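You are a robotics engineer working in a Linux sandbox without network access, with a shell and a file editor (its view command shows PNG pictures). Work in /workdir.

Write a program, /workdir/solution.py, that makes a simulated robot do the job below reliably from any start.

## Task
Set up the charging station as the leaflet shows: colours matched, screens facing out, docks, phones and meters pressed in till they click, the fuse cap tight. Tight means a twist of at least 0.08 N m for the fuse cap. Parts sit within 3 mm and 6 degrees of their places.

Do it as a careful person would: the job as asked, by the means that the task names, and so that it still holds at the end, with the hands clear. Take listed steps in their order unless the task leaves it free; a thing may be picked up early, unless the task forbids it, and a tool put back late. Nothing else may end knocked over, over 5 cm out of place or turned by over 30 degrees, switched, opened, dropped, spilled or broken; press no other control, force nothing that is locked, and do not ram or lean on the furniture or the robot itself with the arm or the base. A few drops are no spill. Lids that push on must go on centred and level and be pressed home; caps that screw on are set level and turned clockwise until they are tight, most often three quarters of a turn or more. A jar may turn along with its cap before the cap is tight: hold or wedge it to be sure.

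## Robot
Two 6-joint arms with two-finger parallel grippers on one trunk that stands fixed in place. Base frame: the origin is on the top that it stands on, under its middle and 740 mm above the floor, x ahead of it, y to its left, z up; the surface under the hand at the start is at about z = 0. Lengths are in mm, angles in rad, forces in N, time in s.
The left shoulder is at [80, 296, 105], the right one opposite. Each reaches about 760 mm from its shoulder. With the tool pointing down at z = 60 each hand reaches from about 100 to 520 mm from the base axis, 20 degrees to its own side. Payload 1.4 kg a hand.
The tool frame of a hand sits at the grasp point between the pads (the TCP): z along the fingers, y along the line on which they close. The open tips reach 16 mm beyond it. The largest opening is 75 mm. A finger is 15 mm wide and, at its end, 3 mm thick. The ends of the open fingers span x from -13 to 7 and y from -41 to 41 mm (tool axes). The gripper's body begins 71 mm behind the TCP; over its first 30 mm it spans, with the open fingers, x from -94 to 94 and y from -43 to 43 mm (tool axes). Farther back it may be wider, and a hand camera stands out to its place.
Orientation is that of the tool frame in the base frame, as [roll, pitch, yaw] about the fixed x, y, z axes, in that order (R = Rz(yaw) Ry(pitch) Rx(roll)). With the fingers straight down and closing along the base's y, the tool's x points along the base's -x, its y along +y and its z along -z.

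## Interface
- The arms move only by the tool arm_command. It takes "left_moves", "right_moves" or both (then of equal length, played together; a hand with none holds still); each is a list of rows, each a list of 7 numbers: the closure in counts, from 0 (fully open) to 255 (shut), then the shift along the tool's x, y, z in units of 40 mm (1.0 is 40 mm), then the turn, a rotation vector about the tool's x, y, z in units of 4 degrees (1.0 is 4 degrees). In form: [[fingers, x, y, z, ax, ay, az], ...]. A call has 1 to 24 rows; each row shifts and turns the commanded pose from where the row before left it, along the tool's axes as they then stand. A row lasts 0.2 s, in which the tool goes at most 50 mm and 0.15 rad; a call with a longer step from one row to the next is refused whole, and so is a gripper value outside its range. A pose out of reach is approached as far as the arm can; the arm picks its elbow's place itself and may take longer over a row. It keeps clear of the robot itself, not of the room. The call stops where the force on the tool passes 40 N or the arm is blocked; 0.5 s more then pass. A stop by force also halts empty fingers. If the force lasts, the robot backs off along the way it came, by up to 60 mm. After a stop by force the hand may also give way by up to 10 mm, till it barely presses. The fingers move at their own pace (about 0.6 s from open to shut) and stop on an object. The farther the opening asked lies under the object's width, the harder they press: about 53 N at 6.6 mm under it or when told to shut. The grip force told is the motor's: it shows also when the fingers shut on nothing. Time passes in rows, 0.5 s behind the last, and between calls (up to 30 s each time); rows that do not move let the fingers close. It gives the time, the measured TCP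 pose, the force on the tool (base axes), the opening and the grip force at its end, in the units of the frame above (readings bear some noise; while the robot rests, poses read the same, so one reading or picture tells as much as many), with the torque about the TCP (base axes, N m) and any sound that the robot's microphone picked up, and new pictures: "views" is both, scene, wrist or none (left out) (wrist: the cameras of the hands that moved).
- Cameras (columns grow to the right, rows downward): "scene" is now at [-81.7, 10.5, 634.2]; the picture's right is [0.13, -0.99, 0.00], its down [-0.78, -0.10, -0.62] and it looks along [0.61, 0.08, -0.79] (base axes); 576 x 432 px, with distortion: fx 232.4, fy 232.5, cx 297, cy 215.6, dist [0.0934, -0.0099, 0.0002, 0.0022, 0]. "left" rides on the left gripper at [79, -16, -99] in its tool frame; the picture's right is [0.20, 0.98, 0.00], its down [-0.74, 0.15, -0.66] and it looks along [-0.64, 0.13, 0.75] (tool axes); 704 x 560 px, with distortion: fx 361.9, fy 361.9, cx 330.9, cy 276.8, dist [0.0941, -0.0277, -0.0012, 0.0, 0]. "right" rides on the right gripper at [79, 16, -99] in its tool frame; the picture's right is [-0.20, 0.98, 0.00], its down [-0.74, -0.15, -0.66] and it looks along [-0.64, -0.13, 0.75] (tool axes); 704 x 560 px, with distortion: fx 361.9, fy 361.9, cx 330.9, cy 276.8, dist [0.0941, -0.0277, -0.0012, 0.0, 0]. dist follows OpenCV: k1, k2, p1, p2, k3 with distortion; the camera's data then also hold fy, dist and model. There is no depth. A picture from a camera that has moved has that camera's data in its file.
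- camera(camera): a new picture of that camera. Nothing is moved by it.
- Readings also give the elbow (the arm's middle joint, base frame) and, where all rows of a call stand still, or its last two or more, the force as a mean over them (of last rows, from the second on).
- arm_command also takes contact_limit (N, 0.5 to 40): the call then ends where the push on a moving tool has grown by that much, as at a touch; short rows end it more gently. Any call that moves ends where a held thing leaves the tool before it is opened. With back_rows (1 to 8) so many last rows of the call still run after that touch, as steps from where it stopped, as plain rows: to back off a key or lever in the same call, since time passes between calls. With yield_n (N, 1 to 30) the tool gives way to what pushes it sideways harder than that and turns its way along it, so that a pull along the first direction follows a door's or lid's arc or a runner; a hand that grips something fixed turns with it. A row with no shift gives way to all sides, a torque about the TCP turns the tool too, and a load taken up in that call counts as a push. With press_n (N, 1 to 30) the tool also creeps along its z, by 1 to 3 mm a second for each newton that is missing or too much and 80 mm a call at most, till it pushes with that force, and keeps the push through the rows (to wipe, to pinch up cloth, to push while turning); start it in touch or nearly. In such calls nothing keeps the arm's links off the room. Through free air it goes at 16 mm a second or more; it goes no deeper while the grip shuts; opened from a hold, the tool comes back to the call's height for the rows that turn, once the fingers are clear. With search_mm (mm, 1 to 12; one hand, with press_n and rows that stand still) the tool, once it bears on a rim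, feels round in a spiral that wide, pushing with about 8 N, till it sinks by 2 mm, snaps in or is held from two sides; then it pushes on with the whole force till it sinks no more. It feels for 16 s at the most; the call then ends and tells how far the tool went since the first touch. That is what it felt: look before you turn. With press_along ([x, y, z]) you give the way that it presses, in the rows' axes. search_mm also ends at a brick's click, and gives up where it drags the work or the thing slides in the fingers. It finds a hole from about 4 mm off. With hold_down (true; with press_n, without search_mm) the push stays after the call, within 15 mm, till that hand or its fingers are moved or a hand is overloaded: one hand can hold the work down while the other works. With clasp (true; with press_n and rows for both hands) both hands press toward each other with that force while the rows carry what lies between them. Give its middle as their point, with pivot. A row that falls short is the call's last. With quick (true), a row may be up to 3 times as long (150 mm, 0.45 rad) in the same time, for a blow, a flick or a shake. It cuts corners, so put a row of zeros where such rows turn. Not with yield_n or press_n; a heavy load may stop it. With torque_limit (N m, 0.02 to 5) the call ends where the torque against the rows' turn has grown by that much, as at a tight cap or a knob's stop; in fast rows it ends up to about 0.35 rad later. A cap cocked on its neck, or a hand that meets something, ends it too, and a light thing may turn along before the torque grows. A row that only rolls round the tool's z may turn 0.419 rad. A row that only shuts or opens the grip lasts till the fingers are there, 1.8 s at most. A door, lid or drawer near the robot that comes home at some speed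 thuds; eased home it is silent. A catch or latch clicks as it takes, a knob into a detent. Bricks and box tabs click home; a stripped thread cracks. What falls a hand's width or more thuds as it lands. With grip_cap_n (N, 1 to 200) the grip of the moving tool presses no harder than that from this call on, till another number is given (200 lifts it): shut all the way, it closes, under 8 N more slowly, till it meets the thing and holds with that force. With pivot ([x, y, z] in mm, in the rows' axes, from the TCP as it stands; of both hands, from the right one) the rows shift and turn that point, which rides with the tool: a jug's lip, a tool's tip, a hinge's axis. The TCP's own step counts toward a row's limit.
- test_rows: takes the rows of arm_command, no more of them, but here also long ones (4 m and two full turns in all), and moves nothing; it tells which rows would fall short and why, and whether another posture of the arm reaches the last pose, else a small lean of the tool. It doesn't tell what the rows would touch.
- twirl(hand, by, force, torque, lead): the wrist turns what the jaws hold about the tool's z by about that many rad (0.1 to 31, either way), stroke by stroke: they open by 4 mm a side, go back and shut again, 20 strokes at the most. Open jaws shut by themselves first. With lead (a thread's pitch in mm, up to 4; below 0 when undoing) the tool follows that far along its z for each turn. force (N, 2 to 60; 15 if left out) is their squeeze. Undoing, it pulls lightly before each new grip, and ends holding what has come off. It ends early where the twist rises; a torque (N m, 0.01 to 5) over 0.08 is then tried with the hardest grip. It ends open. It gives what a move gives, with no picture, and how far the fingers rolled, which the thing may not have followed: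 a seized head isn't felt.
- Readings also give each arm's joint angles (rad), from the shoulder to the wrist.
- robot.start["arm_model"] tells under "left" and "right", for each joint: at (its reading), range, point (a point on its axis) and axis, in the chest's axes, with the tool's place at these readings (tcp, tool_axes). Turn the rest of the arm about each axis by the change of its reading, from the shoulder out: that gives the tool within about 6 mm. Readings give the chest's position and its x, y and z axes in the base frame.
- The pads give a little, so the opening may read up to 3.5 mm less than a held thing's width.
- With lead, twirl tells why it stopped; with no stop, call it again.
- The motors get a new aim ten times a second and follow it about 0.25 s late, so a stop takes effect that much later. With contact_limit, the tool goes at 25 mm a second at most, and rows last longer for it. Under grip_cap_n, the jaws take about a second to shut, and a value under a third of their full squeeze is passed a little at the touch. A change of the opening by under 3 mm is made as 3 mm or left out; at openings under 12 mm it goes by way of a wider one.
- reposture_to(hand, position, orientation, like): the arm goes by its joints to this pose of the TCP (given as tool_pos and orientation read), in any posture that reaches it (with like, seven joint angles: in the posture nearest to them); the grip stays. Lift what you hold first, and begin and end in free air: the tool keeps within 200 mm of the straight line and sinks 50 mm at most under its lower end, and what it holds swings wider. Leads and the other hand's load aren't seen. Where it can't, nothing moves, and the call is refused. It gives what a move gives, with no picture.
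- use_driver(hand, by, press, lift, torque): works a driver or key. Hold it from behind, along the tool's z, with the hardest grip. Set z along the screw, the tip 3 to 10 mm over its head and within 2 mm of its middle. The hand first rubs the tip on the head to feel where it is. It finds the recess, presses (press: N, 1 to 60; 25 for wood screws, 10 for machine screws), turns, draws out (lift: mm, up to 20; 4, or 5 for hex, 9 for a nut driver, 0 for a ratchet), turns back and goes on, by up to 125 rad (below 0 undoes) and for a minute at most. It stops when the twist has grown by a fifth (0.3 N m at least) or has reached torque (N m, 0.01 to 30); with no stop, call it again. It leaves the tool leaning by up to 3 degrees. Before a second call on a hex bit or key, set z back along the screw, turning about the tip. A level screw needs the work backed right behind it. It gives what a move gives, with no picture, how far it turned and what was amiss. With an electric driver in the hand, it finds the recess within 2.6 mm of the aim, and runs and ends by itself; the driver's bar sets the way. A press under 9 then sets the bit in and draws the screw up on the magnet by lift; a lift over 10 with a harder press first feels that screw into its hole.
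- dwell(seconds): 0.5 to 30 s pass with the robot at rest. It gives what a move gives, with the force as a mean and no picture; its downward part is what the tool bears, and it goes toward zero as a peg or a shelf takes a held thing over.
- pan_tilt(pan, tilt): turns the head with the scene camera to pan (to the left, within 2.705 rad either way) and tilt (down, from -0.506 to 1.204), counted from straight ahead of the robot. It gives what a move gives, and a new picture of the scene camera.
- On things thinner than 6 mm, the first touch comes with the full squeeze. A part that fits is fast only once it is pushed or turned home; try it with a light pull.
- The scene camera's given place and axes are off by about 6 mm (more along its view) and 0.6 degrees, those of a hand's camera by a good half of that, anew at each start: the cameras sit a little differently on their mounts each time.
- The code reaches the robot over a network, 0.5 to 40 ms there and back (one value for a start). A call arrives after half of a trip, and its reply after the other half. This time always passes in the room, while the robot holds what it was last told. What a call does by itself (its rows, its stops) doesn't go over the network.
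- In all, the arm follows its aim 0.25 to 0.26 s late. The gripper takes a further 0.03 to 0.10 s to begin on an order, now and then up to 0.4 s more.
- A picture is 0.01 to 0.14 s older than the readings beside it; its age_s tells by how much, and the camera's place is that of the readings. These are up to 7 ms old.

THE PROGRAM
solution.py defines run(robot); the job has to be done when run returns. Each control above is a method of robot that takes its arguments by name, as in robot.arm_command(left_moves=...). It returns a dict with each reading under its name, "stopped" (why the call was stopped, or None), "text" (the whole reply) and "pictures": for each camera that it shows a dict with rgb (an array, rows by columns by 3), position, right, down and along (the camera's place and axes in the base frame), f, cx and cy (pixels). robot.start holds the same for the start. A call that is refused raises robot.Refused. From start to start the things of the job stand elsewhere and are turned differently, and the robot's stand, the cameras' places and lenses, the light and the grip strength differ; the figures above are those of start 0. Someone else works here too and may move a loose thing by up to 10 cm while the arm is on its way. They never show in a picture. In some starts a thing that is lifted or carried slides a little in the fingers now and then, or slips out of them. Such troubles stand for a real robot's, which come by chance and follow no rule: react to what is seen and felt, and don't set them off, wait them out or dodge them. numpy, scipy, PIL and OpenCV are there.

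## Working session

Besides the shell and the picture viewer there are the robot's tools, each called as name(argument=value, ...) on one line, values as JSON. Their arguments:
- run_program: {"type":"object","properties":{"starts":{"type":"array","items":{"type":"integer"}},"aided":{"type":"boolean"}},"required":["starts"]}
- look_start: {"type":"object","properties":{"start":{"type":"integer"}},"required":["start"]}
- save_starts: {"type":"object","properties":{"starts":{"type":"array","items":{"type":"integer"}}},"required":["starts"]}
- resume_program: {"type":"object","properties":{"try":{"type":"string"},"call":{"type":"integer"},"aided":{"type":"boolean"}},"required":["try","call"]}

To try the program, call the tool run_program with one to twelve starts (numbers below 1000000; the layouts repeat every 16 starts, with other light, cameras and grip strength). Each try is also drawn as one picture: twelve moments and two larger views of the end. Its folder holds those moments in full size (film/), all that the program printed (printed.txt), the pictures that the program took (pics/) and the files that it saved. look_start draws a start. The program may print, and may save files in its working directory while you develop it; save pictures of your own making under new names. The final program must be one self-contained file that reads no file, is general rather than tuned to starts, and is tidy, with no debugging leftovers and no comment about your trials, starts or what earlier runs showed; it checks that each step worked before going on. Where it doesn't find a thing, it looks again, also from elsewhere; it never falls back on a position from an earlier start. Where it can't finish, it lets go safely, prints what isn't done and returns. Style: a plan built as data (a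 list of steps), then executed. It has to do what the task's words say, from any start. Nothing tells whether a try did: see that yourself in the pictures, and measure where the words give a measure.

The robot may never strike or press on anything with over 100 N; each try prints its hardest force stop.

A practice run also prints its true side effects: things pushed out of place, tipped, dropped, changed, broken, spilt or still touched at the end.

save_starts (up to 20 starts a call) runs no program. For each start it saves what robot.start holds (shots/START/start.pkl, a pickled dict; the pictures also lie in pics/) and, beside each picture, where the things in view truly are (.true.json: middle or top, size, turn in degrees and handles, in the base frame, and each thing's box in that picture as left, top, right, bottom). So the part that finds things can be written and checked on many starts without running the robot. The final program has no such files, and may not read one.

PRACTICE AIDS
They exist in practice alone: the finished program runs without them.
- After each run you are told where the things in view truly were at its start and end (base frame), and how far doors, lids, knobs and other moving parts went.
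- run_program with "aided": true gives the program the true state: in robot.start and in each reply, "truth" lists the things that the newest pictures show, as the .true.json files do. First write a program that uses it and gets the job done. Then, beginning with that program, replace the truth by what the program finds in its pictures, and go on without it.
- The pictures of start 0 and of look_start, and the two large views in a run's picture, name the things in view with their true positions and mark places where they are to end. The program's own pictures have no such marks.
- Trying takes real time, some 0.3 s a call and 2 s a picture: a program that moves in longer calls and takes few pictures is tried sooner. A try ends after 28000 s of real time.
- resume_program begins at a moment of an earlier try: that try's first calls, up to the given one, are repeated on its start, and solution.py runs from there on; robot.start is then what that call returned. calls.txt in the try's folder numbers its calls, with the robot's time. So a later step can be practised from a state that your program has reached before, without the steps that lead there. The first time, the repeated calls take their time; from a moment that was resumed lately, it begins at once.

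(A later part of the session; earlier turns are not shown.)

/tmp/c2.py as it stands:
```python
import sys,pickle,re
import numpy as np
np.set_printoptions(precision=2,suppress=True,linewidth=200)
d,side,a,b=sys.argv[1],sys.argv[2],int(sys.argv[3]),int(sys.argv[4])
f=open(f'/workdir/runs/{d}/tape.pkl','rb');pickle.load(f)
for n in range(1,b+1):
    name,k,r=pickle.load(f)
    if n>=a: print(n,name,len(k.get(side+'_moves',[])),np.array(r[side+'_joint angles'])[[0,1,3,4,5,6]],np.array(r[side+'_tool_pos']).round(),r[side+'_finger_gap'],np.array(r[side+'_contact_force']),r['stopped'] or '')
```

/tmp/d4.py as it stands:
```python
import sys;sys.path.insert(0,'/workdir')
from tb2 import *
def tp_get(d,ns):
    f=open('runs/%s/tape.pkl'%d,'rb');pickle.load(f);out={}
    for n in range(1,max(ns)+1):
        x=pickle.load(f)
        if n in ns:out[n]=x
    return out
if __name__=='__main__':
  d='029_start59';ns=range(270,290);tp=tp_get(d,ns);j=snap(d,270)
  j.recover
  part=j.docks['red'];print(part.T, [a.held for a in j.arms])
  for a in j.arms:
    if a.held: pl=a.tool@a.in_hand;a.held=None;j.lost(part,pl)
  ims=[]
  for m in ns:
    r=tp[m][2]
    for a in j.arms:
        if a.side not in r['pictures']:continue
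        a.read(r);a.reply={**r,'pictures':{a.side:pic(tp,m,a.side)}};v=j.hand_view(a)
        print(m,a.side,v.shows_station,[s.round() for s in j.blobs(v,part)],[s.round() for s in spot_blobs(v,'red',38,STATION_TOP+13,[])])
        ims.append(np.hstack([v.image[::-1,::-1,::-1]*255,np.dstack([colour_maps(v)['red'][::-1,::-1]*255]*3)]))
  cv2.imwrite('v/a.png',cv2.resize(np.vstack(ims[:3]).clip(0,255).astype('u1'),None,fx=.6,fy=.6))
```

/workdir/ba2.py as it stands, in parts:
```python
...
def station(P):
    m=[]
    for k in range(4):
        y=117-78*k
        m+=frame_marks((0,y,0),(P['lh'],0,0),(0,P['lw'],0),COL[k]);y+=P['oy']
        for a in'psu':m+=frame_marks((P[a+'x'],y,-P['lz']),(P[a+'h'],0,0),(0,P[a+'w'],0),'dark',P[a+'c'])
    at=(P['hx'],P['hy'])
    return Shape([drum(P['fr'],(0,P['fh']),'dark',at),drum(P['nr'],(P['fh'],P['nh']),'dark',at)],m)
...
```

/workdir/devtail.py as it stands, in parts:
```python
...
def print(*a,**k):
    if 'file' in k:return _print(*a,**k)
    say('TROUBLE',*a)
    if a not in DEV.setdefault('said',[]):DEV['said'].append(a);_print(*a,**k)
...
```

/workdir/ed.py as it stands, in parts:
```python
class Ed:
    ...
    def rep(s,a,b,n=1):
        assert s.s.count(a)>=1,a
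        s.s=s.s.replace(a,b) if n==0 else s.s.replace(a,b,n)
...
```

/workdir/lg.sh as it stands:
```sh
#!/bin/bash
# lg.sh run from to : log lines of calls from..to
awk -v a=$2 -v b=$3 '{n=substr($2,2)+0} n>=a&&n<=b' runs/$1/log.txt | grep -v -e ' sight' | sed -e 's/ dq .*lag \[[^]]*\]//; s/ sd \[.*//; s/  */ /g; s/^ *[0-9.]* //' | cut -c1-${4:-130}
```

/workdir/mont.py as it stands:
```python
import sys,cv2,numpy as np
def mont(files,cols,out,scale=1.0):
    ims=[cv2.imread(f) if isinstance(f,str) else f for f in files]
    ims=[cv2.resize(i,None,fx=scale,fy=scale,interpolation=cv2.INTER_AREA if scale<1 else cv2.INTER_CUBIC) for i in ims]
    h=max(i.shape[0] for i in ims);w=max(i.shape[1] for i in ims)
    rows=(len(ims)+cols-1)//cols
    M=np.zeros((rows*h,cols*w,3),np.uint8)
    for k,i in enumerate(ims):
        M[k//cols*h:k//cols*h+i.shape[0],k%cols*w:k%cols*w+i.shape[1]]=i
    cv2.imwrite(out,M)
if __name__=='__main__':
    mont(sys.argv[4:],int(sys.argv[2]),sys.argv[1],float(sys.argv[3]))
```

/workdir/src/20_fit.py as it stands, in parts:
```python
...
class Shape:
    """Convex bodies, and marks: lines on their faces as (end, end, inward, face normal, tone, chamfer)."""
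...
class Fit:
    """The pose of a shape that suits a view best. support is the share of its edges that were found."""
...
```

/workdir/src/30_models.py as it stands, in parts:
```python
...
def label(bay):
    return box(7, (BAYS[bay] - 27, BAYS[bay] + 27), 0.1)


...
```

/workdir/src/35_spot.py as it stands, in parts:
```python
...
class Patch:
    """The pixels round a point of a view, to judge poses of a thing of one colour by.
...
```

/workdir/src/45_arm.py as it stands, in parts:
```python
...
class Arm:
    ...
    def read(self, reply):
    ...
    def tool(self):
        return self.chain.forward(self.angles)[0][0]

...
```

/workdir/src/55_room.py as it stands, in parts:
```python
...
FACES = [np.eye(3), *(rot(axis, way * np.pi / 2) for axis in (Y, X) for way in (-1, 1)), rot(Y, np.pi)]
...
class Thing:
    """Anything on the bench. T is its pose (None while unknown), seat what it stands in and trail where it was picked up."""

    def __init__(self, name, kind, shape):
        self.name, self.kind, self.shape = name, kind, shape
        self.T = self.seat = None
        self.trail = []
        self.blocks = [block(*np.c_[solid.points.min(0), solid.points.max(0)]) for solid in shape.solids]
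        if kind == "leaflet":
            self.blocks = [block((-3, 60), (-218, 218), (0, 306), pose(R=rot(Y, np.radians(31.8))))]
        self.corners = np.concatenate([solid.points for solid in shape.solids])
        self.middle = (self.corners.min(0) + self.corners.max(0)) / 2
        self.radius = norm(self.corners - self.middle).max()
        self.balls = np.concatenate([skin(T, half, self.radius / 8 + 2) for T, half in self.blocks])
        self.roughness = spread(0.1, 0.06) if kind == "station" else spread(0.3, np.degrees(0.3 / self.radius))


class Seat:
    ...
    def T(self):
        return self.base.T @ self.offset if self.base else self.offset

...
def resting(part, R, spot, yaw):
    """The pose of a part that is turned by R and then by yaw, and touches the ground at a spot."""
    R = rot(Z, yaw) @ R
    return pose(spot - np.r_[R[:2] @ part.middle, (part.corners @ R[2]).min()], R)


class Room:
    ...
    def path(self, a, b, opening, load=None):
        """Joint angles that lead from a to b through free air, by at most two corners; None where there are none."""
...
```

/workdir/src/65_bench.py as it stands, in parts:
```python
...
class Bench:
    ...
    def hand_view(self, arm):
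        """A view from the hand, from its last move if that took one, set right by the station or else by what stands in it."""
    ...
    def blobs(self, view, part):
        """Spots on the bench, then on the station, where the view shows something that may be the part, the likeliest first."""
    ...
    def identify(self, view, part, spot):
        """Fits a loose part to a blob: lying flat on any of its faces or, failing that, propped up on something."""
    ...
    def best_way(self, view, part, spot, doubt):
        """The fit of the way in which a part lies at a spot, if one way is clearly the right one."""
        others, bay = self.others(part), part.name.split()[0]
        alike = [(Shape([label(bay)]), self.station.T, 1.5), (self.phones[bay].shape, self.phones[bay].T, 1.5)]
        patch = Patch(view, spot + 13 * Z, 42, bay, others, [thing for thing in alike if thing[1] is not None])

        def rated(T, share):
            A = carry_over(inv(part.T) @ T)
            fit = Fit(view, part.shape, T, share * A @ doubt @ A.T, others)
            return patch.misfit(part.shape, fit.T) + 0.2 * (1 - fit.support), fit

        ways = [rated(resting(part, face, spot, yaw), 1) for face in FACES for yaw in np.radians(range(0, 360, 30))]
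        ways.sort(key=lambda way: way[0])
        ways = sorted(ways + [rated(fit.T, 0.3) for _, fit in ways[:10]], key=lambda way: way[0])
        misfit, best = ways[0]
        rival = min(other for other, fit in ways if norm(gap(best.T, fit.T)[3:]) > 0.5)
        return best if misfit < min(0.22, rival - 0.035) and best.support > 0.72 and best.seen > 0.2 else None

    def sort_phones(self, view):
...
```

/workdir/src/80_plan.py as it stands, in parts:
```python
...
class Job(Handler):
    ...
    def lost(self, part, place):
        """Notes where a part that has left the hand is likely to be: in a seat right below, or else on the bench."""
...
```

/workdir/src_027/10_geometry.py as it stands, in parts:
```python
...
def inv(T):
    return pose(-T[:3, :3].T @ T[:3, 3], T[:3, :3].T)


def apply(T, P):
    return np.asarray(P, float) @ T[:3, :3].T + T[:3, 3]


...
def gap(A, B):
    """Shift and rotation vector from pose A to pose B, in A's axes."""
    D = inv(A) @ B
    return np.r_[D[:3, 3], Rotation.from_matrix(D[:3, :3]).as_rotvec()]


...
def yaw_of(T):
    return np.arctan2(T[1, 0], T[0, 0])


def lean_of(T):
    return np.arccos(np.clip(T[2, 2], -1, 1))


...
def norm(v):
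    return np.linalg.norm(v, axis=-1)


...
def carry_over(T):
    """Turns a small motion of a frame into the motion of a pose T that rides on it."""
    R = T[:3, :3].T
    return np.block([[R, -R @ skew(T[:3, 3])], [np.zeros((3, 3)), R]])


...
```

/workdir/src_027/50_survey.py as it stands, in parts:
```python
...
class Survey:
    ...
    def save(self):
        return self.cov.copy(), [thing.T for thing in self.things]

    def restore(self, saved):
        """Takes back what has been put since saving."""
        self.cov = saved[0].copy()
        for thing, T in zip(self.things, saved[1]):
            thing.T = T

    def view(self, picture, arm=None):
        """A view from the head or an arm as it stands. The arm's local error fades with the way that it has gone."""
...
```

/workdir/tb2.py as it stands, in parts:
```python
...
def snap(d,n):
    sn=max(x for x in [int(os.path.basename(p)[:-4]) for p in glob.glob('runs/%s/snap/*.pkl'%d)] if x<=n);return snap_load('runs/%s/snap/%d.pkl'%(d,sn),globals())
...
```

```bash
cd /workdir && cat dev.py | head -20; cat > /tmp/d5.py <<'E'
import sys;sys.path.insert(0,'/workdir');sys.path.insert(0,'/tmp')
from d4 import *
d='029_start59';ns=range(270,300);tp=tp_get(d,ns);j=snap(d,270)
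part=j.docks['red']
for a in j.arms:
    if a.held: pl=a.tool@a.in_hand;a.held=None;j.lost(part,pl)
def bw(self, view, part, spot, doubt):
        others, bay = self.others(part), part.name.split()[0]
        alike = [(Shape([label(bay)]), self.station.T, 1.5), (self.phones[bay].shape, self.phones[bay].T, 1.5)]
        patch = Patch(view, spot + 13 * Z, 42, bay, others, [thing for thing in alike if thing[1] is not None])
        def rated(T, share):
            A = carry_over(inv(part.T) @ T)
            fit = Fit(view, part.shape, T, share * A @ doubt @ A.T, others)
            return patch.misfit(part.shape, fit.T) + 0.2 * (1 - fit.support), fit
        ways = [rated(resting(part, face, spot, yaw), 1) for face in FACES for yaw in np.radians(range(0, 360, 30))]
        ways.sort(key=lambda way: way[0])
        ways = sorted(ways + [rated(fit.T, 0.3) for _, fit in ways[:10]], key=lambda way: way[0])
        misfit, best = ways[0]
        rival,rf = min(((other,fit) for other, fit in ways if norm(gap(best.T, fit.T)[3:]) > 0.5),key=lambda w:w[0])
        print('   misfit %.3f rival %.3f sup %.2f seen %.2f n %d'%(misfit,rival,best.support,best.seen,best.count),apply(best.T,part.middle).round(),best.T[:3,[0,2]].T.round(2).tolist(),rf.T[:3,[0,2]].T.round(1).tolist())
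        return best if misfit < min(0.22, rival - 0.035) and best.support > 0.72 and best.seen > 0.2 else None
type(j).best_way=bw
for m in ns:
    r=tp[m][2]
    for a in j.arms:
        if a.side not in r['pictures']:continue
        a.read(r);a.reply={**r,'pictures':{a.side:pic(tp,m,a.side)}};v=j.hand_view(a)
        for spot in j.blobs(v,part)[:1]:
            t0=time.time();sv=j.survey.save()
            ok=j.identify(v,part,spot);print(m,a.side,v.shows_station,spot.round(),ok,apply(part.T,part.middle).round(),'yaw %.0f lean %.0f'%(np.degrees(yaw_of(part.T)),np.degrees(lean_of(part.T))),'%.0fs'%(time.time()-t0),[(t['centre'],t['yaw'],t['tilt']) for t in r.get('truth') or [] if t['name']==part.name])
            j.survey.restore(sv)
E
python /tmp/d5.py | tail -20
```

```text
import pickle,glob,time,sys,os
for _f in sorted(glob.glob('/workdir/src/*.py')): exec(compile(open(_f).read(),_f,'exec'))
np.set_printoptions(precision=2,suppress=True,linewidth=200)
def show(view,fits=(),crop=None,scale=1,flip=True,pts=(),pad=30,size=None):
    im=(255*np.clip(view.image/1.25,0,1)**.7).astype(np.uint8)[...,::-1]
    if crop is True:
        uv=np.concatenate([f.edges.uv for f in fits if f.count>=6]+[p for p in pts]);lo=np.maximum(uv.min(0)-pad,0).astype(int);hi=np.minimum(uv.max(0)+pad,view.size).astype(int);crop=(*lo,*hi)
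    x0,y0,x1,y1=crop or (0,0,*view.size)
    if size:scale=min(size[0]/(x1-x0),size[1]/(y1-y0))
    im=cv2.resize(np.ascontiguousarray(im[y0:y1,x0:x1]),None,fx=scale,fy=scale,interpolation=cv2.INTER_CUBIC)
    def dots(uv,col):
        for u in np.rint((uv-(x0,y0)+.5)*scale-.5).astype(int):
            if 0<=u[0]<im.shape[1] and 0<=u[1]<im.shape[0]:im[u[1]:u[1]+1+(scale>2.5),u[0]:u[0]+1+(scale>2.5)]=col
    for f in fits:
        if f.count>=6:dots(f.edges.uv[f.hits],(0,255,0));dots(f.edges.uv[~f.hits],(255,0,255))
    for p in pts:dots(p,(0,255,255))
    return np.ascontiguousarray(im[::-1,::-1]) if flip else im
from mont import mont
from scipy.spatial import cKDTree
def tune(build,P,keys,fits,rounds=4,reach=(4,3,2,2,2,2,2,2),covs=None,pri=3.):
   misfit 0.091 rival 0.097 sup 0.85 seen 0.41 n 88 [442. 191.  49.] [[0.98, -0.19, 0.0], [-0.0, -0.0, 1.0]] [[1.0, -0.2, -0.0], [-0.0, 0.0, -1.0]]
   misfit 0.078 rival 0.085 sup 0.90 seen 0.38 n 77 [440. 191.  46.] [[-0.28, 0.06, -0.96], [0.94, -0.19, -0.28]] [[1.0, -0.2, -0.2], [-0.2, 0.0, -1.0]]
274 left False [429. 184.  36.] False [429. 184.  50.] yaw 0 lean 0 4s [([428.0, 202.0, 49.0], -99.0, 0)]
   misfit 0.094 rival 0.108 sup 0.88 seen 0.33 n 59 [443. 191.  48.] [[0.98, -0.19, -0.0], [0.0, 0.01, 1.0]] [[1.0, -0.2, -0.1], [-0.1, -0.0, -1.0]]
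   misfit 0.094 rival 0.102 sup 0.88 seen 0.34 n 60 [443. 191.  48.] [[0.98, -0.19, -0.0], [0.0, 0.01, 1.0]] [[0.9, -0.2, -0.2], [-0.2, 0.0, -1.0]]
276 left True [432. 192.  36.] False [432. 192.  50.] yaw 0 lean 0 3s [([428.0, 202.0, 49.0], -99.0, 0)]
   misfit 0.124 rival 0.127 sup 0.90 seen 0.35 n 63 [444. 189.  50.] [[0.98, -0.2, 0.0], [-0.0, -0.01, 1.0]] [[1.0, -0.2, -0.0], [0.0, 0.0, -1.0]]
   misfit 0.122 rival 0.127 sup 0.90 seen 0.35 n 63 [444. 189.  50.] [[0.98, -0.2, 0.0], [-0.01, -0.01, 1.0]] [[1.0, -0.2, -0.0], [-0.0, 0.0, -1.0]]
278 left False [437. 190.  36.] False [437. 190.  50.] yaw 0 lean 0 3s [([428.0, 202.0, 49.0], -99.0, 0)]
   misfit 0.091 rival 0.093 sup 0.86 seen 0.41 n 72 [442. 191.  49.] [[0.98, -0.18, 0.01], [-0.01, -0.01, 1.0]] [[-0.1, 0.0, -1.0], [-1.0, 0.2, 0.1]]
   misfit 0.090 rival 0.092 sup 0.87 seen 0.40 n 69 [442. 191.  49.] [[0.98, -0.18, 0.0], [-0.0, -0.0, 1.0]] [[-0.3, 0.1, -1.0], [0.9, -0.2, -0.3]]
295 left True [427. 187.  36.] False [427. 187.  50.] yaw 0 lean 0 3s [([428.0, 202.0, 49.0], -99.0, 0)]
   misfit 0.117 rival 0.122 sup 0.90 seen 0.35 n 62 [444. 189.  50.] [[0.98, -0.19, 0.01], [-0.01, -0.01, 1.0]] [[1.0, -0.2, -0.0], [-0.0, 0.0, -1.0]]
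   misfit 0.118 rival 0.124 sup 0.90 seen 0.35 n 62 [444. 189.  50.] [[0.98, -0.19, 0.01], [-0.01, -0.01, 1.0]] [[1.0, -0.2, -0.0], [-0.0, 0.0, -1.0]]
297 left False [437. 190.  36.] False [437. 190.  50.] yaw 0 lean 0 3s [([428.0, 202.0, 49.0], -99.0, 0)]
   misfit 0.103 rival 0.109 sup 0.87 seen 0.35 n 62 [443. 191.  49.] [[0.98, -0.18, 0.0], [-0.0, -0.01, 1.0]] [[1.0, -0.2, -0.1], [-0.1, -0.0, -1.0]]
   misfit 0.104 rival 0.107 sup 0.87 seen 0.35 n 62 [444. 191.  49.] [[0.98, -0.18, 0.0], [-0.0, -0.01, 1.0]] [[1.0, -0.2, -0.1], [-0.1, -0.0, -1.0]]
299 left False [433. 191.  36.] False [433. 191.  50.] yaw 0 lean 0 4s [([428.0, 202.0, 49.0], -99.0, 0)]
```

```bash
cd /workdir && cat devtail.py | cut -c1-220; cat snap.py | cut -c1-200; ls exp*
```

```text
# ---- dev only
import pickle,os,sys,time,traceback
np.set_printoptions(precision=2,suppress=True,linewidth=200)
_src=open('/workdir/dev.py').read();exec(_src[_src.index('def show'):_src.index('from mont')])
DEV=dict(clock=0,n=0,job=None,log=None,pic=0,last=None,img=True)
def say(*a):
    print('%6.1f #%d'%(DEV['clock'],DEV['n']),*a,file=DEV['log'],flush=True)
class Tap:
    def __init__(s,r):
        s.r=r;s.start=r.start;s.Refused=r.Refused;s.f=open('tape.pkl','wb') if not isinstance(r,Replay) else None
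        if s.f:pickle.dump(r.start,s.f)
    def __getattr__(s,name):
        def call(**k):
            rep=getattr(s.r,name)(**k);DEV['n']+=1;DEV['clock']=rep.get('clock',DEV['clock']);DEV['last']=rep
            if s.f:
                r2=dict(rep);r2['pictures']={c:{**p,'rgb':cv2.imencode('.png',np.asarray(p['rgb']),[16,1])[1]} for c,p in (rep.get('pictures') or {}).items()};pickle.dump((name,k,r2),s.f);s.f.flush()
            extra=[l for l in rep.get('text','').splitlines() if not l.startswith(('left','right','clock','chest','head','stops so far'))]
            if (extra or rep.get('stopped')) and name!='camera':say('   TEXT',name,rep.get('stopped'),extra)
            return rep
        return call
class Replay:
    class Refused(Exception):pass
    def __init__(s,d):s.f=open(d+'/tape.pkl','rb');s.start=pickle.load(s.f)
    def __getattr__(s,name):
        def call(**k):
            n,k0,rep=pickle.load(s.f);assert n==name,(n,name)
            for p in rep['pictures'].values():p['rgb']=cv2.imdecode(p['rgb'],1)
            return rep
        return call
exec(open('/workdir/snap.py').read())
def snapshot(j):
    if DEV['img']:os.makedirs('snap',exist_ok=True);snap_dump(j,'snap/%d.pkl'%DEV['n'])
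def resume(d,n,live):
    j=snap_load('/workdir/runs/%s/snap/%d.pkl'%(d,n),globals(),live);say('RESUMED')
    for a in j.arms:a.read(a.reply)
    return j
_print=print
def print(*a,**k):
    if 'file' in k:return _print(*a,**k)
    say('TROUBLE',*a)
    if a not in DEV.setdefault('said',[]):DEV['said'].append(a);_print(*a,**k)
def before(cls,name,fn):
    old=getattr(cls,name)
    def new(self,*a,**k):fn(self,*a,**k);return old(self,*a,**k)
    setattr(cls,name,new)
before(Job,'attempt',lambda j,st:(say('STEP',st.what),snapshot(j)))
before(Job,'recover',lambda j:snapshot(j))
before(Handler,'route',lambda j,*a:snapshot(j))
before(Handler,'place',lambda j,*a:snapshot(j))
def _lost(j,part,place):
    say('LOST',part.name,place[:3,3]);os.path.exists('/workdir/exp.py') or _print('LOST',part.name,place[:3,3].round(),'#%d'%DEV['n'])

before(Job,'lost',_lost)
def wrap_method(cls,name,after):
    old=getattr(cls,name)
    def new(self,*a,**k):
        r=old(self,*a,**k);after(self,r,*a,**k);return r
    setattr(cls,name,new)
FITS=[]
def _acc(b,r,v,t,f):
    FITS.append((v,f))
    if f.count>=6:say('   fit',t.name,'ok' if r else 'NO',f.count,'%.2f'%f.support,gap(f.guess,f.T)*np.repeat([1,57.3],3))
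wrap_method(Bench,'accept',_acc)
_F=Fit.__init__
def _fi(s,*a,**k):_F(s,*a,**k);DEV['fits']=DEV.get('fits',[])[-1:]+[s]
Fit.__init__=_fi
def _held(b,r,v):
    f=DEV['fits'][-1] if DEV['fits'][-1].shape is not DEV['fits'][-2].shape or DEV['fits'][-1].view is not DEV['fits'][-2].view or DEV['fits'][-1].support>max(.7,DEV['fits'][-2].support+.08) else DEV['fits'][-2];FITS.app
wrap_method(Bench,'see_held',_held)
def flush_pics():
    if FITS and DEV['img']:
        v=FITS[0][0];os.makedirs('dbg',exist_ok=True);cv2.imwrite('dbg/%04d.jpg'%v.n,show(v,[f for _,f in FITS],flip=v.arm is not None),[1,92])
    FITS.clear()
_V=Survey.view
def _view(s,p,arm=None):
    flush_pics();v=_V(s,p,arm);v.n=DEV['n'];return v
Survey.view=_view
wrap_method(Handler,'look_at',lambda j,r,a,s:say('  miss',r*np.repeat([1,57.3],3),'depth',s.depth,'F',a.force))
def _rt(j,r,ps,s,*a):p=r[0];say('ROUTE',p.name,p.T[:3,3],'%.0f'%np.degrees(yaw_of(p.T)),[(g.arm.side,'t%.0f z%.0f w%.0f'%(np.degrees(np.arccos(-g.T[2,2])),apply(g.T,PINCH)[2],g.width),s.T[:2,3]) for g,s in r[1]])
wrap_method(Handler,'route',_rt)
def _fol(a,r,path,pace=1,**k):
    want=np.reshape(path,(-1,6))[-1];T=a.chain.forward(want)[0][0];pt=a.in_hand[:3,3] if a.held else PINCH
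    say('    move',a.side[0],pace,'err',apply(a.tool,pt)-apply(T,pt),'dq',((a.angles-want)*1000).round(),'lag',((a.aim-a.q)*1000).round(),r or '')
wrap_method(Arm,'follow',_fol)
wrap_method(Arm,'press',lambda a,r,g,f,**k:say('    wiggle' if len(f)>11 else '    press',-f[:,2].min(),apply(a.tool,a.foot)-apply(a.chain.forward(g)[0][0],a.foot),'F',a.force,r or ''))
wrap_method(Arm,'sight',lambda a,r,p:say('      sight',(r*1000)[[1,3,4]].round(),apply(a.tool,a.foot)-p))
wrap_method(Arm,'lower',lambda a,r,p,b,**k:say('    lower',apply(a.tool,a.foot)-p,'F',a.force))
wrap_method(Arm,'set_fingers',lambda a,r,o,**k:say('    fingers',o,a.opening,a.reply[a.side+'_grip_force']))
wrap_method(Job,'stroke',lambda j,r,a,*x:say('STROKE',r,a.reply[a.side+'_moment']))
_run=run
def run(robot):
    DEV['log']=open('log.txt','w');t0=time.process_time();robot=Tap(robot)
    try:
        if os.path.exists('/workdir/exp.py'):
            open('exp.py','w').write(open('/workdir/exp.py').read());exec(open('/workdir/exp.py').read(),globals());experiment(robot,int(os.getcwd().split('start')[-1]))
        else:_run(robot)
    except Exception:
        say(traceback.format_exc());print(traceback.format_exc()[-400:])
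    flush_pics();print('clock %.0f calls %d cpu %.0f'%(DEV['clock'],DEV['n'],time.process_time()-t0))
import pickle
_MY=('Job','Bench','Worker','Handler','Arm','Chain','Survey','Thing','Seat','Shape','Solid','Grip')
def snap_dump(job,path):
    class P(pickle.Pickler):
        def persistent_id(s,o):
            if isinstance(o,type) and o.__name__ in _MY:return o.__name__
            if o is job.robot:return 'robot'
            if type(o) is dict and 'pictures' in o:return 'reply'
    with open(path,'wb') as f:P(f).dump(job)
def snap_load(path,ns,robot=None):
    class U(pickle.Unpickler):
        def persistent_load(s,k):return robot if k=='robot' else ({**robot.start,'pictures':{}} if robot else {}) if k=='reply' else ns[k]
    j=U(open(path,'rb')).load()
    for t in j.things:vars(t).setdefault('trail',[])
    return jls: cannot access 'exp*': No such file or directory
```

```bash
cd /workdir && cat > /tmp/e.py <<'E'
import sys;sys.path.insert(0,'/workdir')
from ed import Ed
with Ed('55_room.py') as e:
    e.rep('''    """Anything on the bench. T is its pose (None while unknown), seat what it stands in and trail where it was picked up."""
''','''    """Anything on the bench.

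    T is its pose (None while unknown), seat what it stands in, trail where it was picked up and hunches the poses
    that pictures have hinted at.
    """
''')
    e.rep("self.trail = []","self.trail, self.hunches = [], []")
with Ed('65_bench.py') as e:
    e.rep('''if one way is clearly the right one."""''','''if one way is clearly the best, or has been so in view after view."""''')
    e.rep('''        rival = min(other for other, fit in ways if norm(gap(best.T, fit.T)[3:]) > 0.5)
        return best if misfit < min(0.22, rival - 0.035) and best.support > 0.72 and best.seen > 0.2 else None
''','''        if misfit > 0.22 or best.support < 0.72 or best.seen < 0.2:
            return None
        rival = min(other for other, fit in ways if norm(gap(best.T, fit.T)[3:]) > 0.5)
        backing = sum(norm(gap(best.T, T) / np.repeat([10, 0.3], 3)) < 1 for T in part.hunches)
        part.hunches.append(best.T)
        return best if misfit < rival - 0.035 or backing >= 3 else None
''')
E
python /tmp/e.py && sed -i "s/vars(t).setdefault('trail',\[\])/vars(t).setdefault('trail',[]);vars(t).setdefault('hunches',[])/" snap.py && python build.py; grep -n -e ROUTE -e TROUBLE -e STEP runs/029_start63/log.txt | awk '/meter/' | cut -c1-220 | sed 's/  */ /g' | head -50; cat runs/029_start63/printed.txt
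```

```text
2428 lines
937: 885.8 #495 STEP the red bay's meter
938: 885.8 #495 ROUTE meter [221.52 -78.59 8.87] 4 [('left', 't36 z48 w24', array([338.71, 310.52]))]
988: 923.2 #524 ROUTE meter [338.6 310.63 26.84] 1 [('left', 't36 z48 w24', array([338.62, 310.67]))]
1034: 954.3 #553 ROUTE meter [338.3 310.58 26.53] 1 [('left', 't36 z48 w24', array([338.6 , 310.66]))]
1081: 986.4 #583 ROUTE meter [338.42 310.57 26.62] 1 [('left', 't36 z48 w24', array([338.58, 310.65]))]
1127:1017.5 #612 ROUTE meter [338.4 310.54 26.56] 1 [('left', 't36 z48 w24', array([338.57, 310.64]))]
1174:1049.1 #642 ROUTE meter [338.32 310.61 26.48] 1 [('left', 't36 z48 w24', array([338.57, 310.64]))]
1221:1080.9 #672 ROUTE meter [338.42 310.48 26.56] 1 [('left', 't36 z48 w24', array([338.55, 310.64]))]
1268:1112.6 #702 ROUTE meter [338.36 310.54 26.53] 0 [('left', 't36 z48 w24', array([338.55, 310.63]))]
1315:1143.7 #732 TROUBLE the red bay's meter: no meter got into its seat
1316:1143.7 #732 ROUTE meter [338.3 310.6 26.48] 1 [('left', 't36 z48 w24', array([338.54, 310.64]))]
1363:1175.7 #762 ROUTE meter [338.37 310.58 26.48] 1 [('left', 't36 z48 w24', array([338.54, 310.64]))]
1411:1208.4 #793 ROUTE meter [338.5 310.58 26.65] 1 [('left', 't36 z48 w24', array([338.54, 310.64]))]
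1458:1239.9 #823 ROUTE meter [338.35 310.59 26.47] 1 [('left', 't36 z48 w24', array([338.53, 310.64]))]
1505:1271.8 #853 ROUTE meter [338.48 310.57 26.58] 1 [('left', 't36 z48 w24', array([338.53, 310.64]))]
1551:1303.2 #882 ROUTE meter [338.46 310.52 26.65] 1 [('left', 't36 z48 w24', array([338.53, 310.64]))]
1598:1335.0 #912 ROUTE meter [338.28 310.57 26.39] 1 [('left', 't36 z48 w24', array([338.53, 310.64]))]
1645:1367.1 #942 ROUTE meter [338.45 310.6 26.62] 1 [('left', 't36 z48 w24', array([338.54, 310.64]))]
1692:1399.3 #972 TROUBLE the red bay's meter: no meter got into its seat
1693:1399.3 #972 ROUTE meter [338.46 310.59 26.58] 1 [('left', 't36 z48 w24', array([338.54, 310.64]))]
1740:1431.5 #1002 ROUTE meter [338.38 310.53 26.47] 1 [('left', 't36 z48 w24', array([338.55, 310.64]))]
1787:1462.3 #1031 STEP the yellow bay's meter
1788:1462.3 #1031 ROUTE meter [213.11 65.8 9.55] 4 [('right', 't24 z48 w24', array([340.54, 76.66])), ('left', 't36 z48 w24', array([339.2 , 232.65]))]
1834:1497.9 #1053 ROUTE meter [340.61 76.95 26.77] 1 [('left', 't36 z48 w24', array([339.26, 232.85]))]
1880:1537.3 #1080 STEP the green bay's meter
1881:1537.3 #1080 ROUTE meter [218.99 -30.61 9.95] 4 [('right', 't20 z48 w24', array([222.3 , -78.79])), ('left', 't36 z48 w24', array([339.91, 154.85]))]
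1933:1572.7 #1104 ROUTE meter [222.45 -79.15 9.12] 5 [('left', 't36 z48 w24', array([339.97, 154.94]))]
1980:1611.6 #1130 STEP the blue bay's meter
1981:1611.6 #1130 ROUTE meter [216.46 17.53 9.87] 4 [('left', 't20 z48 w24', array([222.38, -78.85])), ('left', 't36 z48 w24', array([340.66, 76.97]))]
2030:1641.5 #1151 ROUTE meter [222.75 -78.5 9.7 ] 3 [('left', 't36 z48 w24', array([340.6 , 76.95]))]
the blue dock: the blue dock slipped out of the hand
LOST blue dock [262. 208.  74.] #364
the red bay's meter: no meter got into its seat
done
clock 1677 calls 1177 cpu 124
```

```bash
cd /workdir && grep -n -e TEXT runs/029_start61/log.txt | grep -v -e 'snap' | cut -c1-260 | head -30; cat runs/029_start61/printed.txt
```

```text
173: 256.9 #127    TEXT arm_command stopped in row 21 (right hand): the torque grew by the amount asked; the commanded pose is now the measured one ['stopped in row 21 (right hand): the torque grew by the amount asked; the commanded pose is now the measured on
181: 276.3 #134    TEXT arm_command stopped in row 10 (right hand): the torque grew by the amount asked; the commanded pose is now the measured one ['stopped in row 10 (right hand): the torque grew by the amount asked; the commanded pose is now the measured on
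189: 294.0 #141    TEXT arm_command stopped in row 10 (right hand): the torque grew by the amount asked; the commanded pose is now the measured one ['stopped in row 10 (right hand): the torque grew by the amount asked; the commanded pose is now the measured on
197: 304.3 #147    TEXT arm_command stopped in row 11 (right hand): the torque grew by the amount asked; the commanded pose is now the measured one ['stopped in row 11 (right hand): the torque grew by the amount asked; the commanded pose is now the measured on
430: 511.8 #266    TEXT arm_command stopped in row 3 (left hand): the arm was blocked; the commanded pose is now the measured one ['stopped in row 3 (left hand): the arm was blocked; the commanded pose is now the measured one']
432: 513.8 #267    TEXT arm_command stopped in row 8 (left hand): the force on the tool passed its limit at 44 N (the readings are from after the stop); the commanded pose is now the measured one ['stopped in row 8 (left hand): the force on the tool passed its
the red dock: the red dock was not where it had been
done
clock 1019 calls 589 cpu 83
```

```bash
cd /workdir && ./lg.sh 029_start63 515 553 150; echo; ./lg.sh 029_start61 255 272 170; python /tmp/c2.py 029_start61 left 262 269
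```

```text
#515 press 26 [-5.46 -0.41 -4.51] F [ 0.8 0. 16.8] out of reach
#516 press 30 [-5.46 -0.41 -4.51] F [-0.1 -0.2 16.5] out of reach
#517 press 34 [-5.46 -0.41 -4.51] F [ 0.6 -0.7 16.7] out of reach
#518 press 38 [-5.46 -0.41 -4.51] F [ 0.1 -0.1 16. ] out of reach
#519 press 33.5 [-5.46 -0.41 -4.51] F [ 1.1 -0.3 16.6] out of reach
#521 held True 316 0.75 [-0.16 0.06 0.05 0.08 0.09 0.09]
#521 fit station ok 303 0.97 [ 0.01 0.12 -0.22 0.14 -0.02 0.05]
#521 miss [-0.9 -0.1 0.79 0.01 -0.02 0.04] depth 10 F [-3.2 0.7 4.4]
#523 fingers 35.1 35.1 0.2
#524 move l 0.25 err [0.98 0.07 0.72] 
#524 fit station ok 197 0.98 [ 0.09 0.75 0.23 0.14 -0.07 0.14]
#524 fit meter ok 309 0.88 [-0.08 -0.1 -0.96 0.02 0.02 0.75]
#524 ROUTE meter [338.6 310.63 26.84] 1 [('left', 't36 z48 w24', array([338.62, 310.67]))]
#526 move l 1.0 err [ 0.77 -0.29 0.2 ] 
#526 fit station ok 218 0.98 [ 0.09 -0.09 0.04 0.08 -0.1 -0.06]
#526 fit meter ok 314 0.87 [ 0.04 -0.12 -0.38 -0.1 0.23 0.57]
#527 move l 0.3 err [-0.01 0.85 0.33] 
#527 fit station ok 310 0.95 [-0.05 0.37 -0.32 0.14 0.05 0.06]
#527 fit meter ok 377 0.79 [-0.46 -0.08 -0.26 -0.05 0.97 0.64]
#528 move l 0.2 err [0.55 0.03 0.45] 
#529 fingers 0 23.1 58.9
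#530 move l 0.15 err [ 0.47 0.03 -0.59] 
#530 held True 317 0.78 [-1.05 -0.19 -0.06 0. 2.01 0.29]
#530 fit station ok 336 0.96 [-0.02 0.15 -0.11 0.12 -0.01 -0.03]
#531 move l 0.3 err [-0.65 -0.01 -0.37] 
#533 move l 0.7 err [-0.33 0.19 -0.52] 
#533 held True 318 0.71 [ 0.04 -0.03 -0.04 0.09 0.41 0.03]
#533 fit station ok 336 0.99 [-0.05 0.22 0.03 0.1 -0.01 0.05]
#533 miss [-0.62 0.26 31.36 0.16 0.31 -0.11] depth 10 F [1.7 0.3 1.6]
#535 move l 0.2 err [-0.91 0.18 0.07] 
#536 move l 0.1 err [ 0.09 -0.26 0.71] 
#536 held True 317 0.77 [ 0.24 0. -0.03 0.04 -0.06 0.08]
#536 fit station ok 358 0.95 [-0.17 -0.01 -0.09 0.12 0.04 -0.01]
#536 miss [ 0.09 -0.01 17.73 0.04 0.01 -0.01] depth 10 F [-0.1 -0.8 1.2]
#537 lower [-0.65 -0.04 -4.42] F [-0.3 -0.5 -0.3]
#537 held True 317 0.79 [-0.06 0.02 -0.05 0.04 0.27 0.14]
#537 fit station ok 349 0.97 [-0.26 0.22 -0.16 0.1 0.03 0. ]
#537 miss [-1.61 -0.13 5.62 -0.05 2.66 0.06] depth 10 F [-0.3 -0.5 -0.3]
#538 move l 0.1 err [-0.91 -0.01 1.16] 
#539 press 6 [-1.48 -0.2 0.15] F [-0.7 0.6 8.7] 
#540 press 10 [-2.55 -0.41 -0.87] F [ 0.3 0.3 13.1] 
#541 press 14 [-5.06 -0.59 -4.1 ] F [ 0. 1.1 16.6] 
#542 press 18 [-5.38 -0.59 -4.45] F [ 0.3 0.3 16.3] out of reach
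#543 press 22 [-5.38 -0.59 -4.45] F [ 0.1 0.3 16.4] out of reach
#544 press 26 [-5.38 -0.59 -4.45] F [ 0. 0.1 17. ] out of reach
#545 press 30 [-5.38 -0.59 -4.45] F [-0.7 -0.6 17.1] out of reach
#546 press 34 [-5.38 -0.59 -4.45] F [ 0.6 0.5 17.2] out of reach
#547 press 38 [-5.38 -0.59 -4.45] F [ 0.2 0.2 17.6] out of reach
#548 press 33.5 [-5.38 -0.59 -4.45] F [-0.4 0.8 17.7] out of reach
#550 held True 315 0.74 [ 0.26 0.06 0.06 0.06 -0.26 0.09]
#550 fit station ok 315 0.98 [ 0.06 0.34 -0.13 0.15 0.03 0.13]
#550 miss [-0.76 -0.13 0.8 -0.14 -0.34 -0.04] depth 10 F [-3.4 0. 4.6]
#552 fingers 35.1 35.1 0.0
#553 move l 0.25 err [ 0.03 -0.11 -0.12] 
#553 fit station ok 204 0.97 [-0.06 0.47 0.19 0.17 -0.11 0.02]
#553 fit meter ok 309 0.83 [-1. -0.23 -1.28 -0.11 1.1 0.34]
#553 ROUTE meter [338.3 310.58 26.53] 1 [('left', 't36 z48 w24', array([338.6 , 310.66]))]

#257 lower [-0.11 0.66 -1.9 ] F [-2.1 0. 1.6]
#257 held True 108 0.76 [-0.79 -0.53 0.41 -1.1 1.01 -1.54]
#257 fit station ok 457 1.00 [-0.38 -0.55 -0.06 0.02 0.05 -0.06]
#257 miss [-0.94 0.44 2.22 -0.23 3.72 -1.91] depth 8.5 F [-2.1 0. 1.6]
#258 move l 0.1 err [ 0.33 -0.17 0.28] 
#259 press 6 [-0.57 0.23 -0.62] F [ 2.3 -0.5 6.6] 
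#260 press 10 [-1.49 0.91 -4.33] F [ 1.5 -0.1 12.3] 
#261 press 14 [-3.01 1.91 -6.54] F [ 0.9 0.8 17.4] 
#262 press 18 [-5.01 3.32 -8.89] F [ 1.4 -0.2 20.3] 
#263 press 22 [ -6.08 4.37 -12.98] F [ 3.3 -1.3 24. ] 
#264 press 26 [ -6.68 5.12 -13.83] F [ 3.8 -0.2 29.3] 
#265 press 30 [ -6.89 5.63 -14.11] F [ 4.3 -0.4 33.6] 
#266 TEXT arm_command stopped in row 3 (left hand): the arm was blocked; the commanded pose is now the measured one ['stopped in row 3 (left hand): the arm was blocked; t
#266 press 34 [-1.84 1.09 -5.17] F [-2.2 -0.2 5.6] stopped in row 3 (left hand): the arm was blocked; the commanded pose is now the measured one
#267 TEXT arm_command stopped in row 8 (left hand): the force on the tool passed its limit at 44 N (the readings are from after the stop); the commanded pose is now the m
#267 press 38 [-1.88 1.19 -5.23] F [-2.7 1.1 5.3] stopped in row 8 (left hand): the force on the tool passed its limit at 44 N (the readings are from after the stop); the
#268 press 33.5 [-0.2 0.68 -4.06] F [-0.6 1.8 1.2] 
#270 held True 96 0.72 [ 1.62 0.66 3.95 0.47 -1.61 -0.5 ]
#270 fit station ok 520 0.94 [-0.55 -0.79 -0.75 0.01 0.15 -0.01]
#270 miss [ 2. 0.39 1.39 0.64 -1.76 -1.98] depth 8.5 F [-0.2 -0.2 1.2]
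#272 fingers 51.3 51.2 0.1
262 arm_command 3 [0.52 0.3  1.83 0.55 1.85 0.51] [428. 118.  46.] 39.3 [ 1.4 -0.2 20.3] 
263 arm_command 3 [0.52 0.31 1.84 0.55 1.86 0.51] [427. 119.  42.] 39.3 [ 3.3 -1.3 24. ] 
264 arm_command 3 [0.52 0.31 1.84 0.54 1.86 0.51] [427. 119.  41.] 39.3 [ 3.8 -0.2 29.3] 
265 arm_command 3 [0.52 0.31 1.84 0.55 1.86 0.51] [426. 120.  41.] 39.3 [ 4.3 -0.4 33.6] 
266 arm_command 3 [0.52 0.29 1.83 0.53 1.85 0.51] [431. 115.  50.] 39.3 [-2.2 -0.2  5.6] stopped in row 3 (left hand): the arm was blocked; the commanded pose is now the measured one
267 arm_command 8 [0.52 0.29 1.83 0.53 1.85 0.51] [431. 116.  50.] 39.3 [-2.7  1.1  5.3] stopped in row 8 (left hand): the force on the tool passed its limit at 44 N (the readings are from after the stop); the commanded pose is now the measured one
268 arm_command 14 [0.52 0.29 1.83 0.53 1.85 0.51] [433. 115.  51.] 39.3 [-0.6  1.8  1.2] 
269 reposture_to 0 [0.52 0.29 1.83 0.53 1.85 0.51] [433. 114.  52.] 39.3 [-0.2 -0.2  1.2] 
```

```bash
cd /workdir && cat src/45_arm.py
```

```text
# ---------------------------------------------------------------- moving an arm

# Per joint: N m per rad; the lag by friction in rad, unloaded and per N m; the bend in rad per N m; the play in rad.
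STIFFNESS = np.array([78, 78, 78, 10, 10, 10.0])
FRICTION = np.array([[6, 3.6, 3.6, 9.9, 10.5, 10.5], [0, 1.95, 1.95, 3.5, 5, 0]]) / 1000
SAG = np.array([0, 1, 5, 10, 5, 5]) / 1000
BACKLASH = np.array([3.3, 0.8, 0.4, 1.1, 2.4, 2.1]) / 1000
SHOULDER, WRIST = np.array([[0, 1, 0, 0, 0, 0], [0, 0, 0, 1, 1, 0]])
WIDEST = 75.0
PINCH = np.array([-1.0, 0.0, 6.0])
PHONE_WEIGHT = 1.3


class Trouble(Exception):
    """Something did not go as planned."""


class Missing(Trouble):
    """A part is nowhere to be seen."""

    def __init__(self, part):
        super().__init__(f"the {part.name} was not found")
        self.part = part


class Arm:
    """One arm. q is what its motors read and told what they were told; errors turn q into the true angles."""

    def __init__(self, robot, side):
        self.robot, self.side, self.chain = robot, side, Chain(robot.start, side)
        self.errors = np.array([np.zeros(6), SAG, BACKLASH, np.zeros(6)])
        self.slack, self.closure, self.clicked = np.zeros(6), 0.0, False
        self.held = self.in_hand = self.hold_doubt = self.width = None
        self.read(robot.start)
        self.told = self.q.copy()
        self.gains = View(robot.start["pictures"][side]).gains
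        self.nominal_mount = inv(self.chain.forward(self.q)[0][0]) @ View(robot.start["pictures"][side]).T
        self.mount, self.mount_support = self.nominal_mount, 0.5
        self.parked = self.solve(pose((220, 380 if side == "left" else -320, 280), tool_axes(15 * (side == "left"), 45)))[0][0]

    def read(self, reply):
        self.reply = reply
        value = lambda name: np.array(reply[f"{self.side}_{name}"], float)
        q = value("joint angles")[JOINTS]
        told = pose(value("tool_pos"), Rotation.from_euler("xyz", value("orientation")).as_matrix())
        T, noise = self.chain.forward(q)[0][0], np.repeat([0.12, 0.0006], 3)
        J = self.chain.jacobian(q)[0] / noise[:, None]
        miss = (gap(T, told).reshape(2, 3) @ T[:3, :3].T).ravel() / noise
        self.q = q + np.linalg.solve(J.T @ J + np.eye(6) / 0.0006 ** 2, J.T @ miss)
        self.opening, self.force = float(value("finger_gap")), value("contact_force")

    def load(self, q):
        """Torque of the held part's weight about each joint, in N m."""
        if self.held is None or self.held.kind != "phone":
            return np.zeros_like(np.atleast_2d(q))
        return -PHONE_WEIGHT / 1000 * self.chain.jacobian(q, apply(self.in_hand, self.held.middle))[:, 2]

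    def droop(self, q):
        """How far the joints give way to the weight that the motors do not make up for."""
        return (self.load(q) + 0.03 * self.chain.own_weight(q)) / STIFFNESS

    def friction(self, q):
        return FRICTION[0] + FRICTION[1] * abs(self.chain.own_weight(q) + self.load(q))

    @property
    def aim(self):
        """Where the motors would come to rest without friction."""
        return self.told + self.droop(self.told)[0]

    def error_terms(self, q, slack):
        """What each kind of error (offset, sag, backlash, local rest) is multiplied with."""
        q = np.atleast_2d(q)
        return np.stack([np.ones_like(q), self.chain.own_weight(q) + self.load(q), -slack + 0 * q, np.ones_like(q)], 1)

    def true_angles(self, q, slack):
        return q + (self.error_terms(q, slack) * self.errors).sum(1)

    def motor_angles(self, true, slack=0.0):
        return true - (self.error_terms(true, slack) * self.errors).sum(1)

    @property
    def angles(self):
        return self.true_angles(self.q, self.slack)[0]

    @property
    def tool(self):
        return self.chain.forward(self.angles)[0][0]

    @property
    def foot(self):
        """The point that pushes, in the tool frame."""
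        return self.in_hand[:3, 3] if self.held else PINCH

    def blinds(self):
        """What hides things from the hand's camera, as (shape, pose in the hand, margin)."""
        hand = [(finger_shape(round(self.opening)) + PALM, np.eye(4), 1.5)]
        return hand + [(self.held.shape, self.in_hand, 1.5)] if self.held else hand

    def solve(self, T):
        """True joint angles for tool poses, and how far their motors stay from the ends of their ranges."""
        true, margin = self.chain.inverse(T)
        return true, np.minimum(margin + 0.02, self.chain.margin(true - self.errors[0]))

    def send(self, aims, opening=None, look=False, **options):
        """Plays one row for each of the aims. Gives why the arm was stopped, if it was."""
        aims = np.asarray(aims)
        if opening is not None:
            self.closure = float(np.clip(255 * (1 - opening / WIDEST), 0, 255))
        told = np.clip(aims - self.droop(aims), self.chain.range[:, 0] + 0.004, self.chain.range[:, 1] - 0.004)
        for first in range(0, len(aims), 24):
            part = slice(first, first + 24)
            poses = self.chain.forward(np.r_[[self.told], told[part]])[0]
            rows = [[self.closure, *(gap(A, B) / np.repeat([40, np.radians(4)], 3)).tolist()]
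                    for A, B in zip(poses, poses[1:])]
            views = "wrist" if look and part.stop >= len(aims) else "none"
            before = self.q
            self.take(self.robot.arm_command(**{self.side + "_moves": rows}, views=views, **options))
            stopped = self.reply["stopped"] or ("out of reach" if "out of reach" in self.reply["text"] else None)
            self.track_slack(before, [] if stopped else aims[part])
            self.told = self.q.copy() if stopped else told[part][-1]
            if self.has_lost():
                raise Trouble(f"the {self.held.name} slipped out of the hand")
            if stopped:
                return stopped
        return None

    def has_lost(self):
        return self.held is not None and self.opening < self.width - 3.5

    def track_slack(self, start, aims):
        """Notes on which side of its backlash each joint lies, from how far it has gone since it last turned round."""
        at, way, lag = start, np.zeros(6), self.friction(self.q)[0]
        for aim in aims:
            dragged = np.clip(at, aim - lag, aim + lag)
            back = (dragged - at) * way < 0
            self.slack = np.clip(self.slack + back * (at - start) / BACKLASH, -1, 1)
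            start, way, at = np.where(back, at, start), np.where(dragged == at, way, dragged - at), dragged
        self.slack = np.clip(self.slack + (self.q - start) / np.maximum(BACKLASH, 0.0015), -1, 1)

    def take(self, reply):
        self.read(reply)
        heard = " ".join(line for line in reply["text"].lower().splitlines() if line.startswith("heard"))
        for sound in re.findall("snap|click|pop", heard):
            self.clicked = sound != "pop"

    def rows(self, path, pace=1.0):
        """Aims along a path of aims, at a share of full speed, starting and ending gently."""
        path = np.asarray(path)
        pieces = np.maximum(np.ceil(abs(np.diff(path, axis=0)).max(1) / 0.03).astype(int), 1)
        path = np.concatenate([np.linspace(a, b, n, endpoint=False) for a, b, n in zip(path, path[1:], pieces)] + [path[-1:]])
        T = self.chain.forward(path)[0]
        turn = Rotation.from_matrix(T[:-1, :3, :3].transpose(0, 2, 1) @ T[1:, :3, :3]).magnitude()
        cost = np.max([norm(np.diff(T[:, :3, 3], axis=0)) / 45, turn / 0.135, abs(np.diff(path, axis=0)).max(1) / 0.2], 0)
        cost = np.r_[0, np.cumsum(cost + 1e-9)]
        for count in itertools.count(1):
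            speeds = np.minimum(pace, np.minimum(0.4 * np.arange(1, count + 1), 0.12 * 2.2 ** np.arange(count)[::-1].clip(0, 9)))
            if speeds.sum() >= cost[-1]:
                marks = np.cumsum(speeds) / speeds.sum() * cost[-1]
                return np.stack([np.interp(marks, cost, column) for column in path.T], 1)

    def lead(self, path):
        """Aims for true joint angles: each motor that has to move leads by what friction takes."""
        way, trail, aims = np.zeros(6), self.angles, []
        for true, motor, lag in zip(path, self.motor_angles(path), self.friction(path)):
            moves = abs(true - trail) > 0.0012
            way, trail = np.where(moves, np.sign(true - trail), way), np.where(moves, true, trail)
            aims.append(np.where(way, motor + way * (lag + self.errors[2]), self.q))
        return np.array(aims)

    def play(self, aims, rest=1, **options):
        """Sends aims, splitting steps that are too long."""
        T = self.chain.forward(np.r_[[self.aim], aims])[0]
        steps = [gap(A, B) for A, B in zip(T, T[1:])]
        counts = [int(max(norm(d[:3]) / 47, norm(d[3:]) / 0.14)) + 1 for d in steps]
        aims = np.concatenate([np.linspace(a, b, n + 1)[1:] for a, b, n in zip([self.aim, *aims], aims, counts)])
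        return self.send(np.r_[aims, np.tile(aims[-1], (rest, 1))], **options)

    def follow(self, path, pace=1.0, **options):
        """Moves through true joint angles."""
        return self.play(self.lead(self.rows(np.r_[[self.angles], np.reshape(path, (-1, 6))], 0.85 * pace)), **options)

    def line(self, goal):
        """Joint angles along the straight way of the tool to a pose. At a joint's end the tool leans, but keeps its way."""
        here = self.tool
        count = int(max(norm(gap(here, goal)[:3]) / 12, norm(gap(here, goal)[3:]) / 0.1)) + 1
        T = np.array([between(here, goal, (k + 1) / count) for k in range(count)])
        q, margin = self.solve(T)
        for _ in range(3 * (margin.min() < 0)):
            q = np.clip(q, *(self.chain.range + self.errors[0][:, None] + (0.01, -0.01)).T)
            miss = (T - self.chain.forward(q)[0])[:, :3] @ np.r_[self.foot, 1]
            q[:, :3] += (np.linalg.pinv(self.chain.jacobian(q, self.foot)[:, :3, :3], 0.1) @ miss[..., None])[..., 0]
        return q

    def comes_free(self, goal, pace):
        """Goes straight to a pose. Says whether the hand got at least half way there, and was not held back."""
        far = norm(gap(self.tool, goal)[:3])
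        return self.follow(self.line(goal), pace) == "out of reach" or norm(gap(self.tool, goal)[:3]) < max(far / 2, 6)

    def reach(self, goal, within=1.5):
        """Goes slowly to a nearby pose, and once more if the pinch is not there."""
        for _ in range(2):
            if self.follow(self.line(goal), 0.2) or norm(apply(goal, PINCH) - apply(self.tool, PINCH)) < within:
                break

    def sight(self, point):
        """The turns of the shoulder and of two wrist joints that bring the foot to a point."""
        J = self.chain.jacobian(self.angles, self.foot)[0, :3] * (SHOULDER + WRIST)
        return np.linalg.pinv(J) @ (point - apply(self.tool, self.foot))

    def steer(self, point):
        """Turns the wrist until the shoulder alone can lower the foot on to a point."""
        for _ in range(6):
            turn = self.sight(point) * WRIST
            way = np.sign(turn) * (abs(turn) > 0.003)
            if not way.any():
                return
            lag = np.clip((self.aim - self.q) * way, *np.outer((1, 1.6), self.friction(self.q)))
            self.send([self.q + way * (abs(turn) + lag + BACKLASH * (1 - way * self.slack))] * 2)

    def lower(self, point, beyond, **options):
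        """Lowers the foot by the shoulder alone, while friction holds the other joints."""
        turn, lag = self.sight(point - beyond * Z), self.friction(self.q)[0]
        return self.play([self.q + (share * turn + lag) * SHOULDER for share in (0.3, 0.55, 0.8, 1)], **options)

    def press(self, true, pushes, **options):
        """Aims at joint angles and so far beyond them that the foot gives each of the pushes in turn.

        A push is a force in N and a twist about the vertical in N m.
        """
        J, lag = self.chain.jacobian(true, self.foot)[0], self.friction(true)
        torques = np.reshape(pushes, (-1, 4)) @ np.r_[J[:3] / 1000, J[5:]]
        bends = (1 / STIFFNESS + self.errors[1]) * torques + np.tanh(torques / (2 * lag * STIFFNESS)) * lag
        return self.play(self.motor_angles(true) + bends, **options)

    def set_fingers(self, opening, **options):
        return self.send([self.aim], opening, **options)

    def settle(self):
        """Aims the motors where they stand. That ends any push, and the drift that the rows gather."""
        told = self.q - self.droop(self.q)[0]
        T = self.chain.forward(told)[0][0]
        try:
            self.take(self.robot.reposture_to(hand=self.side, position=T[:3, 3].tolist(), like=np.insert(told, 2, 0).tolist(),
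                                              orientation=Rotation.from_matrix(T[:3, :3]).as_euler("xyz").tolist()))
            self.told = told
        except self.robot.Refused:
            self.play([self.q])
```

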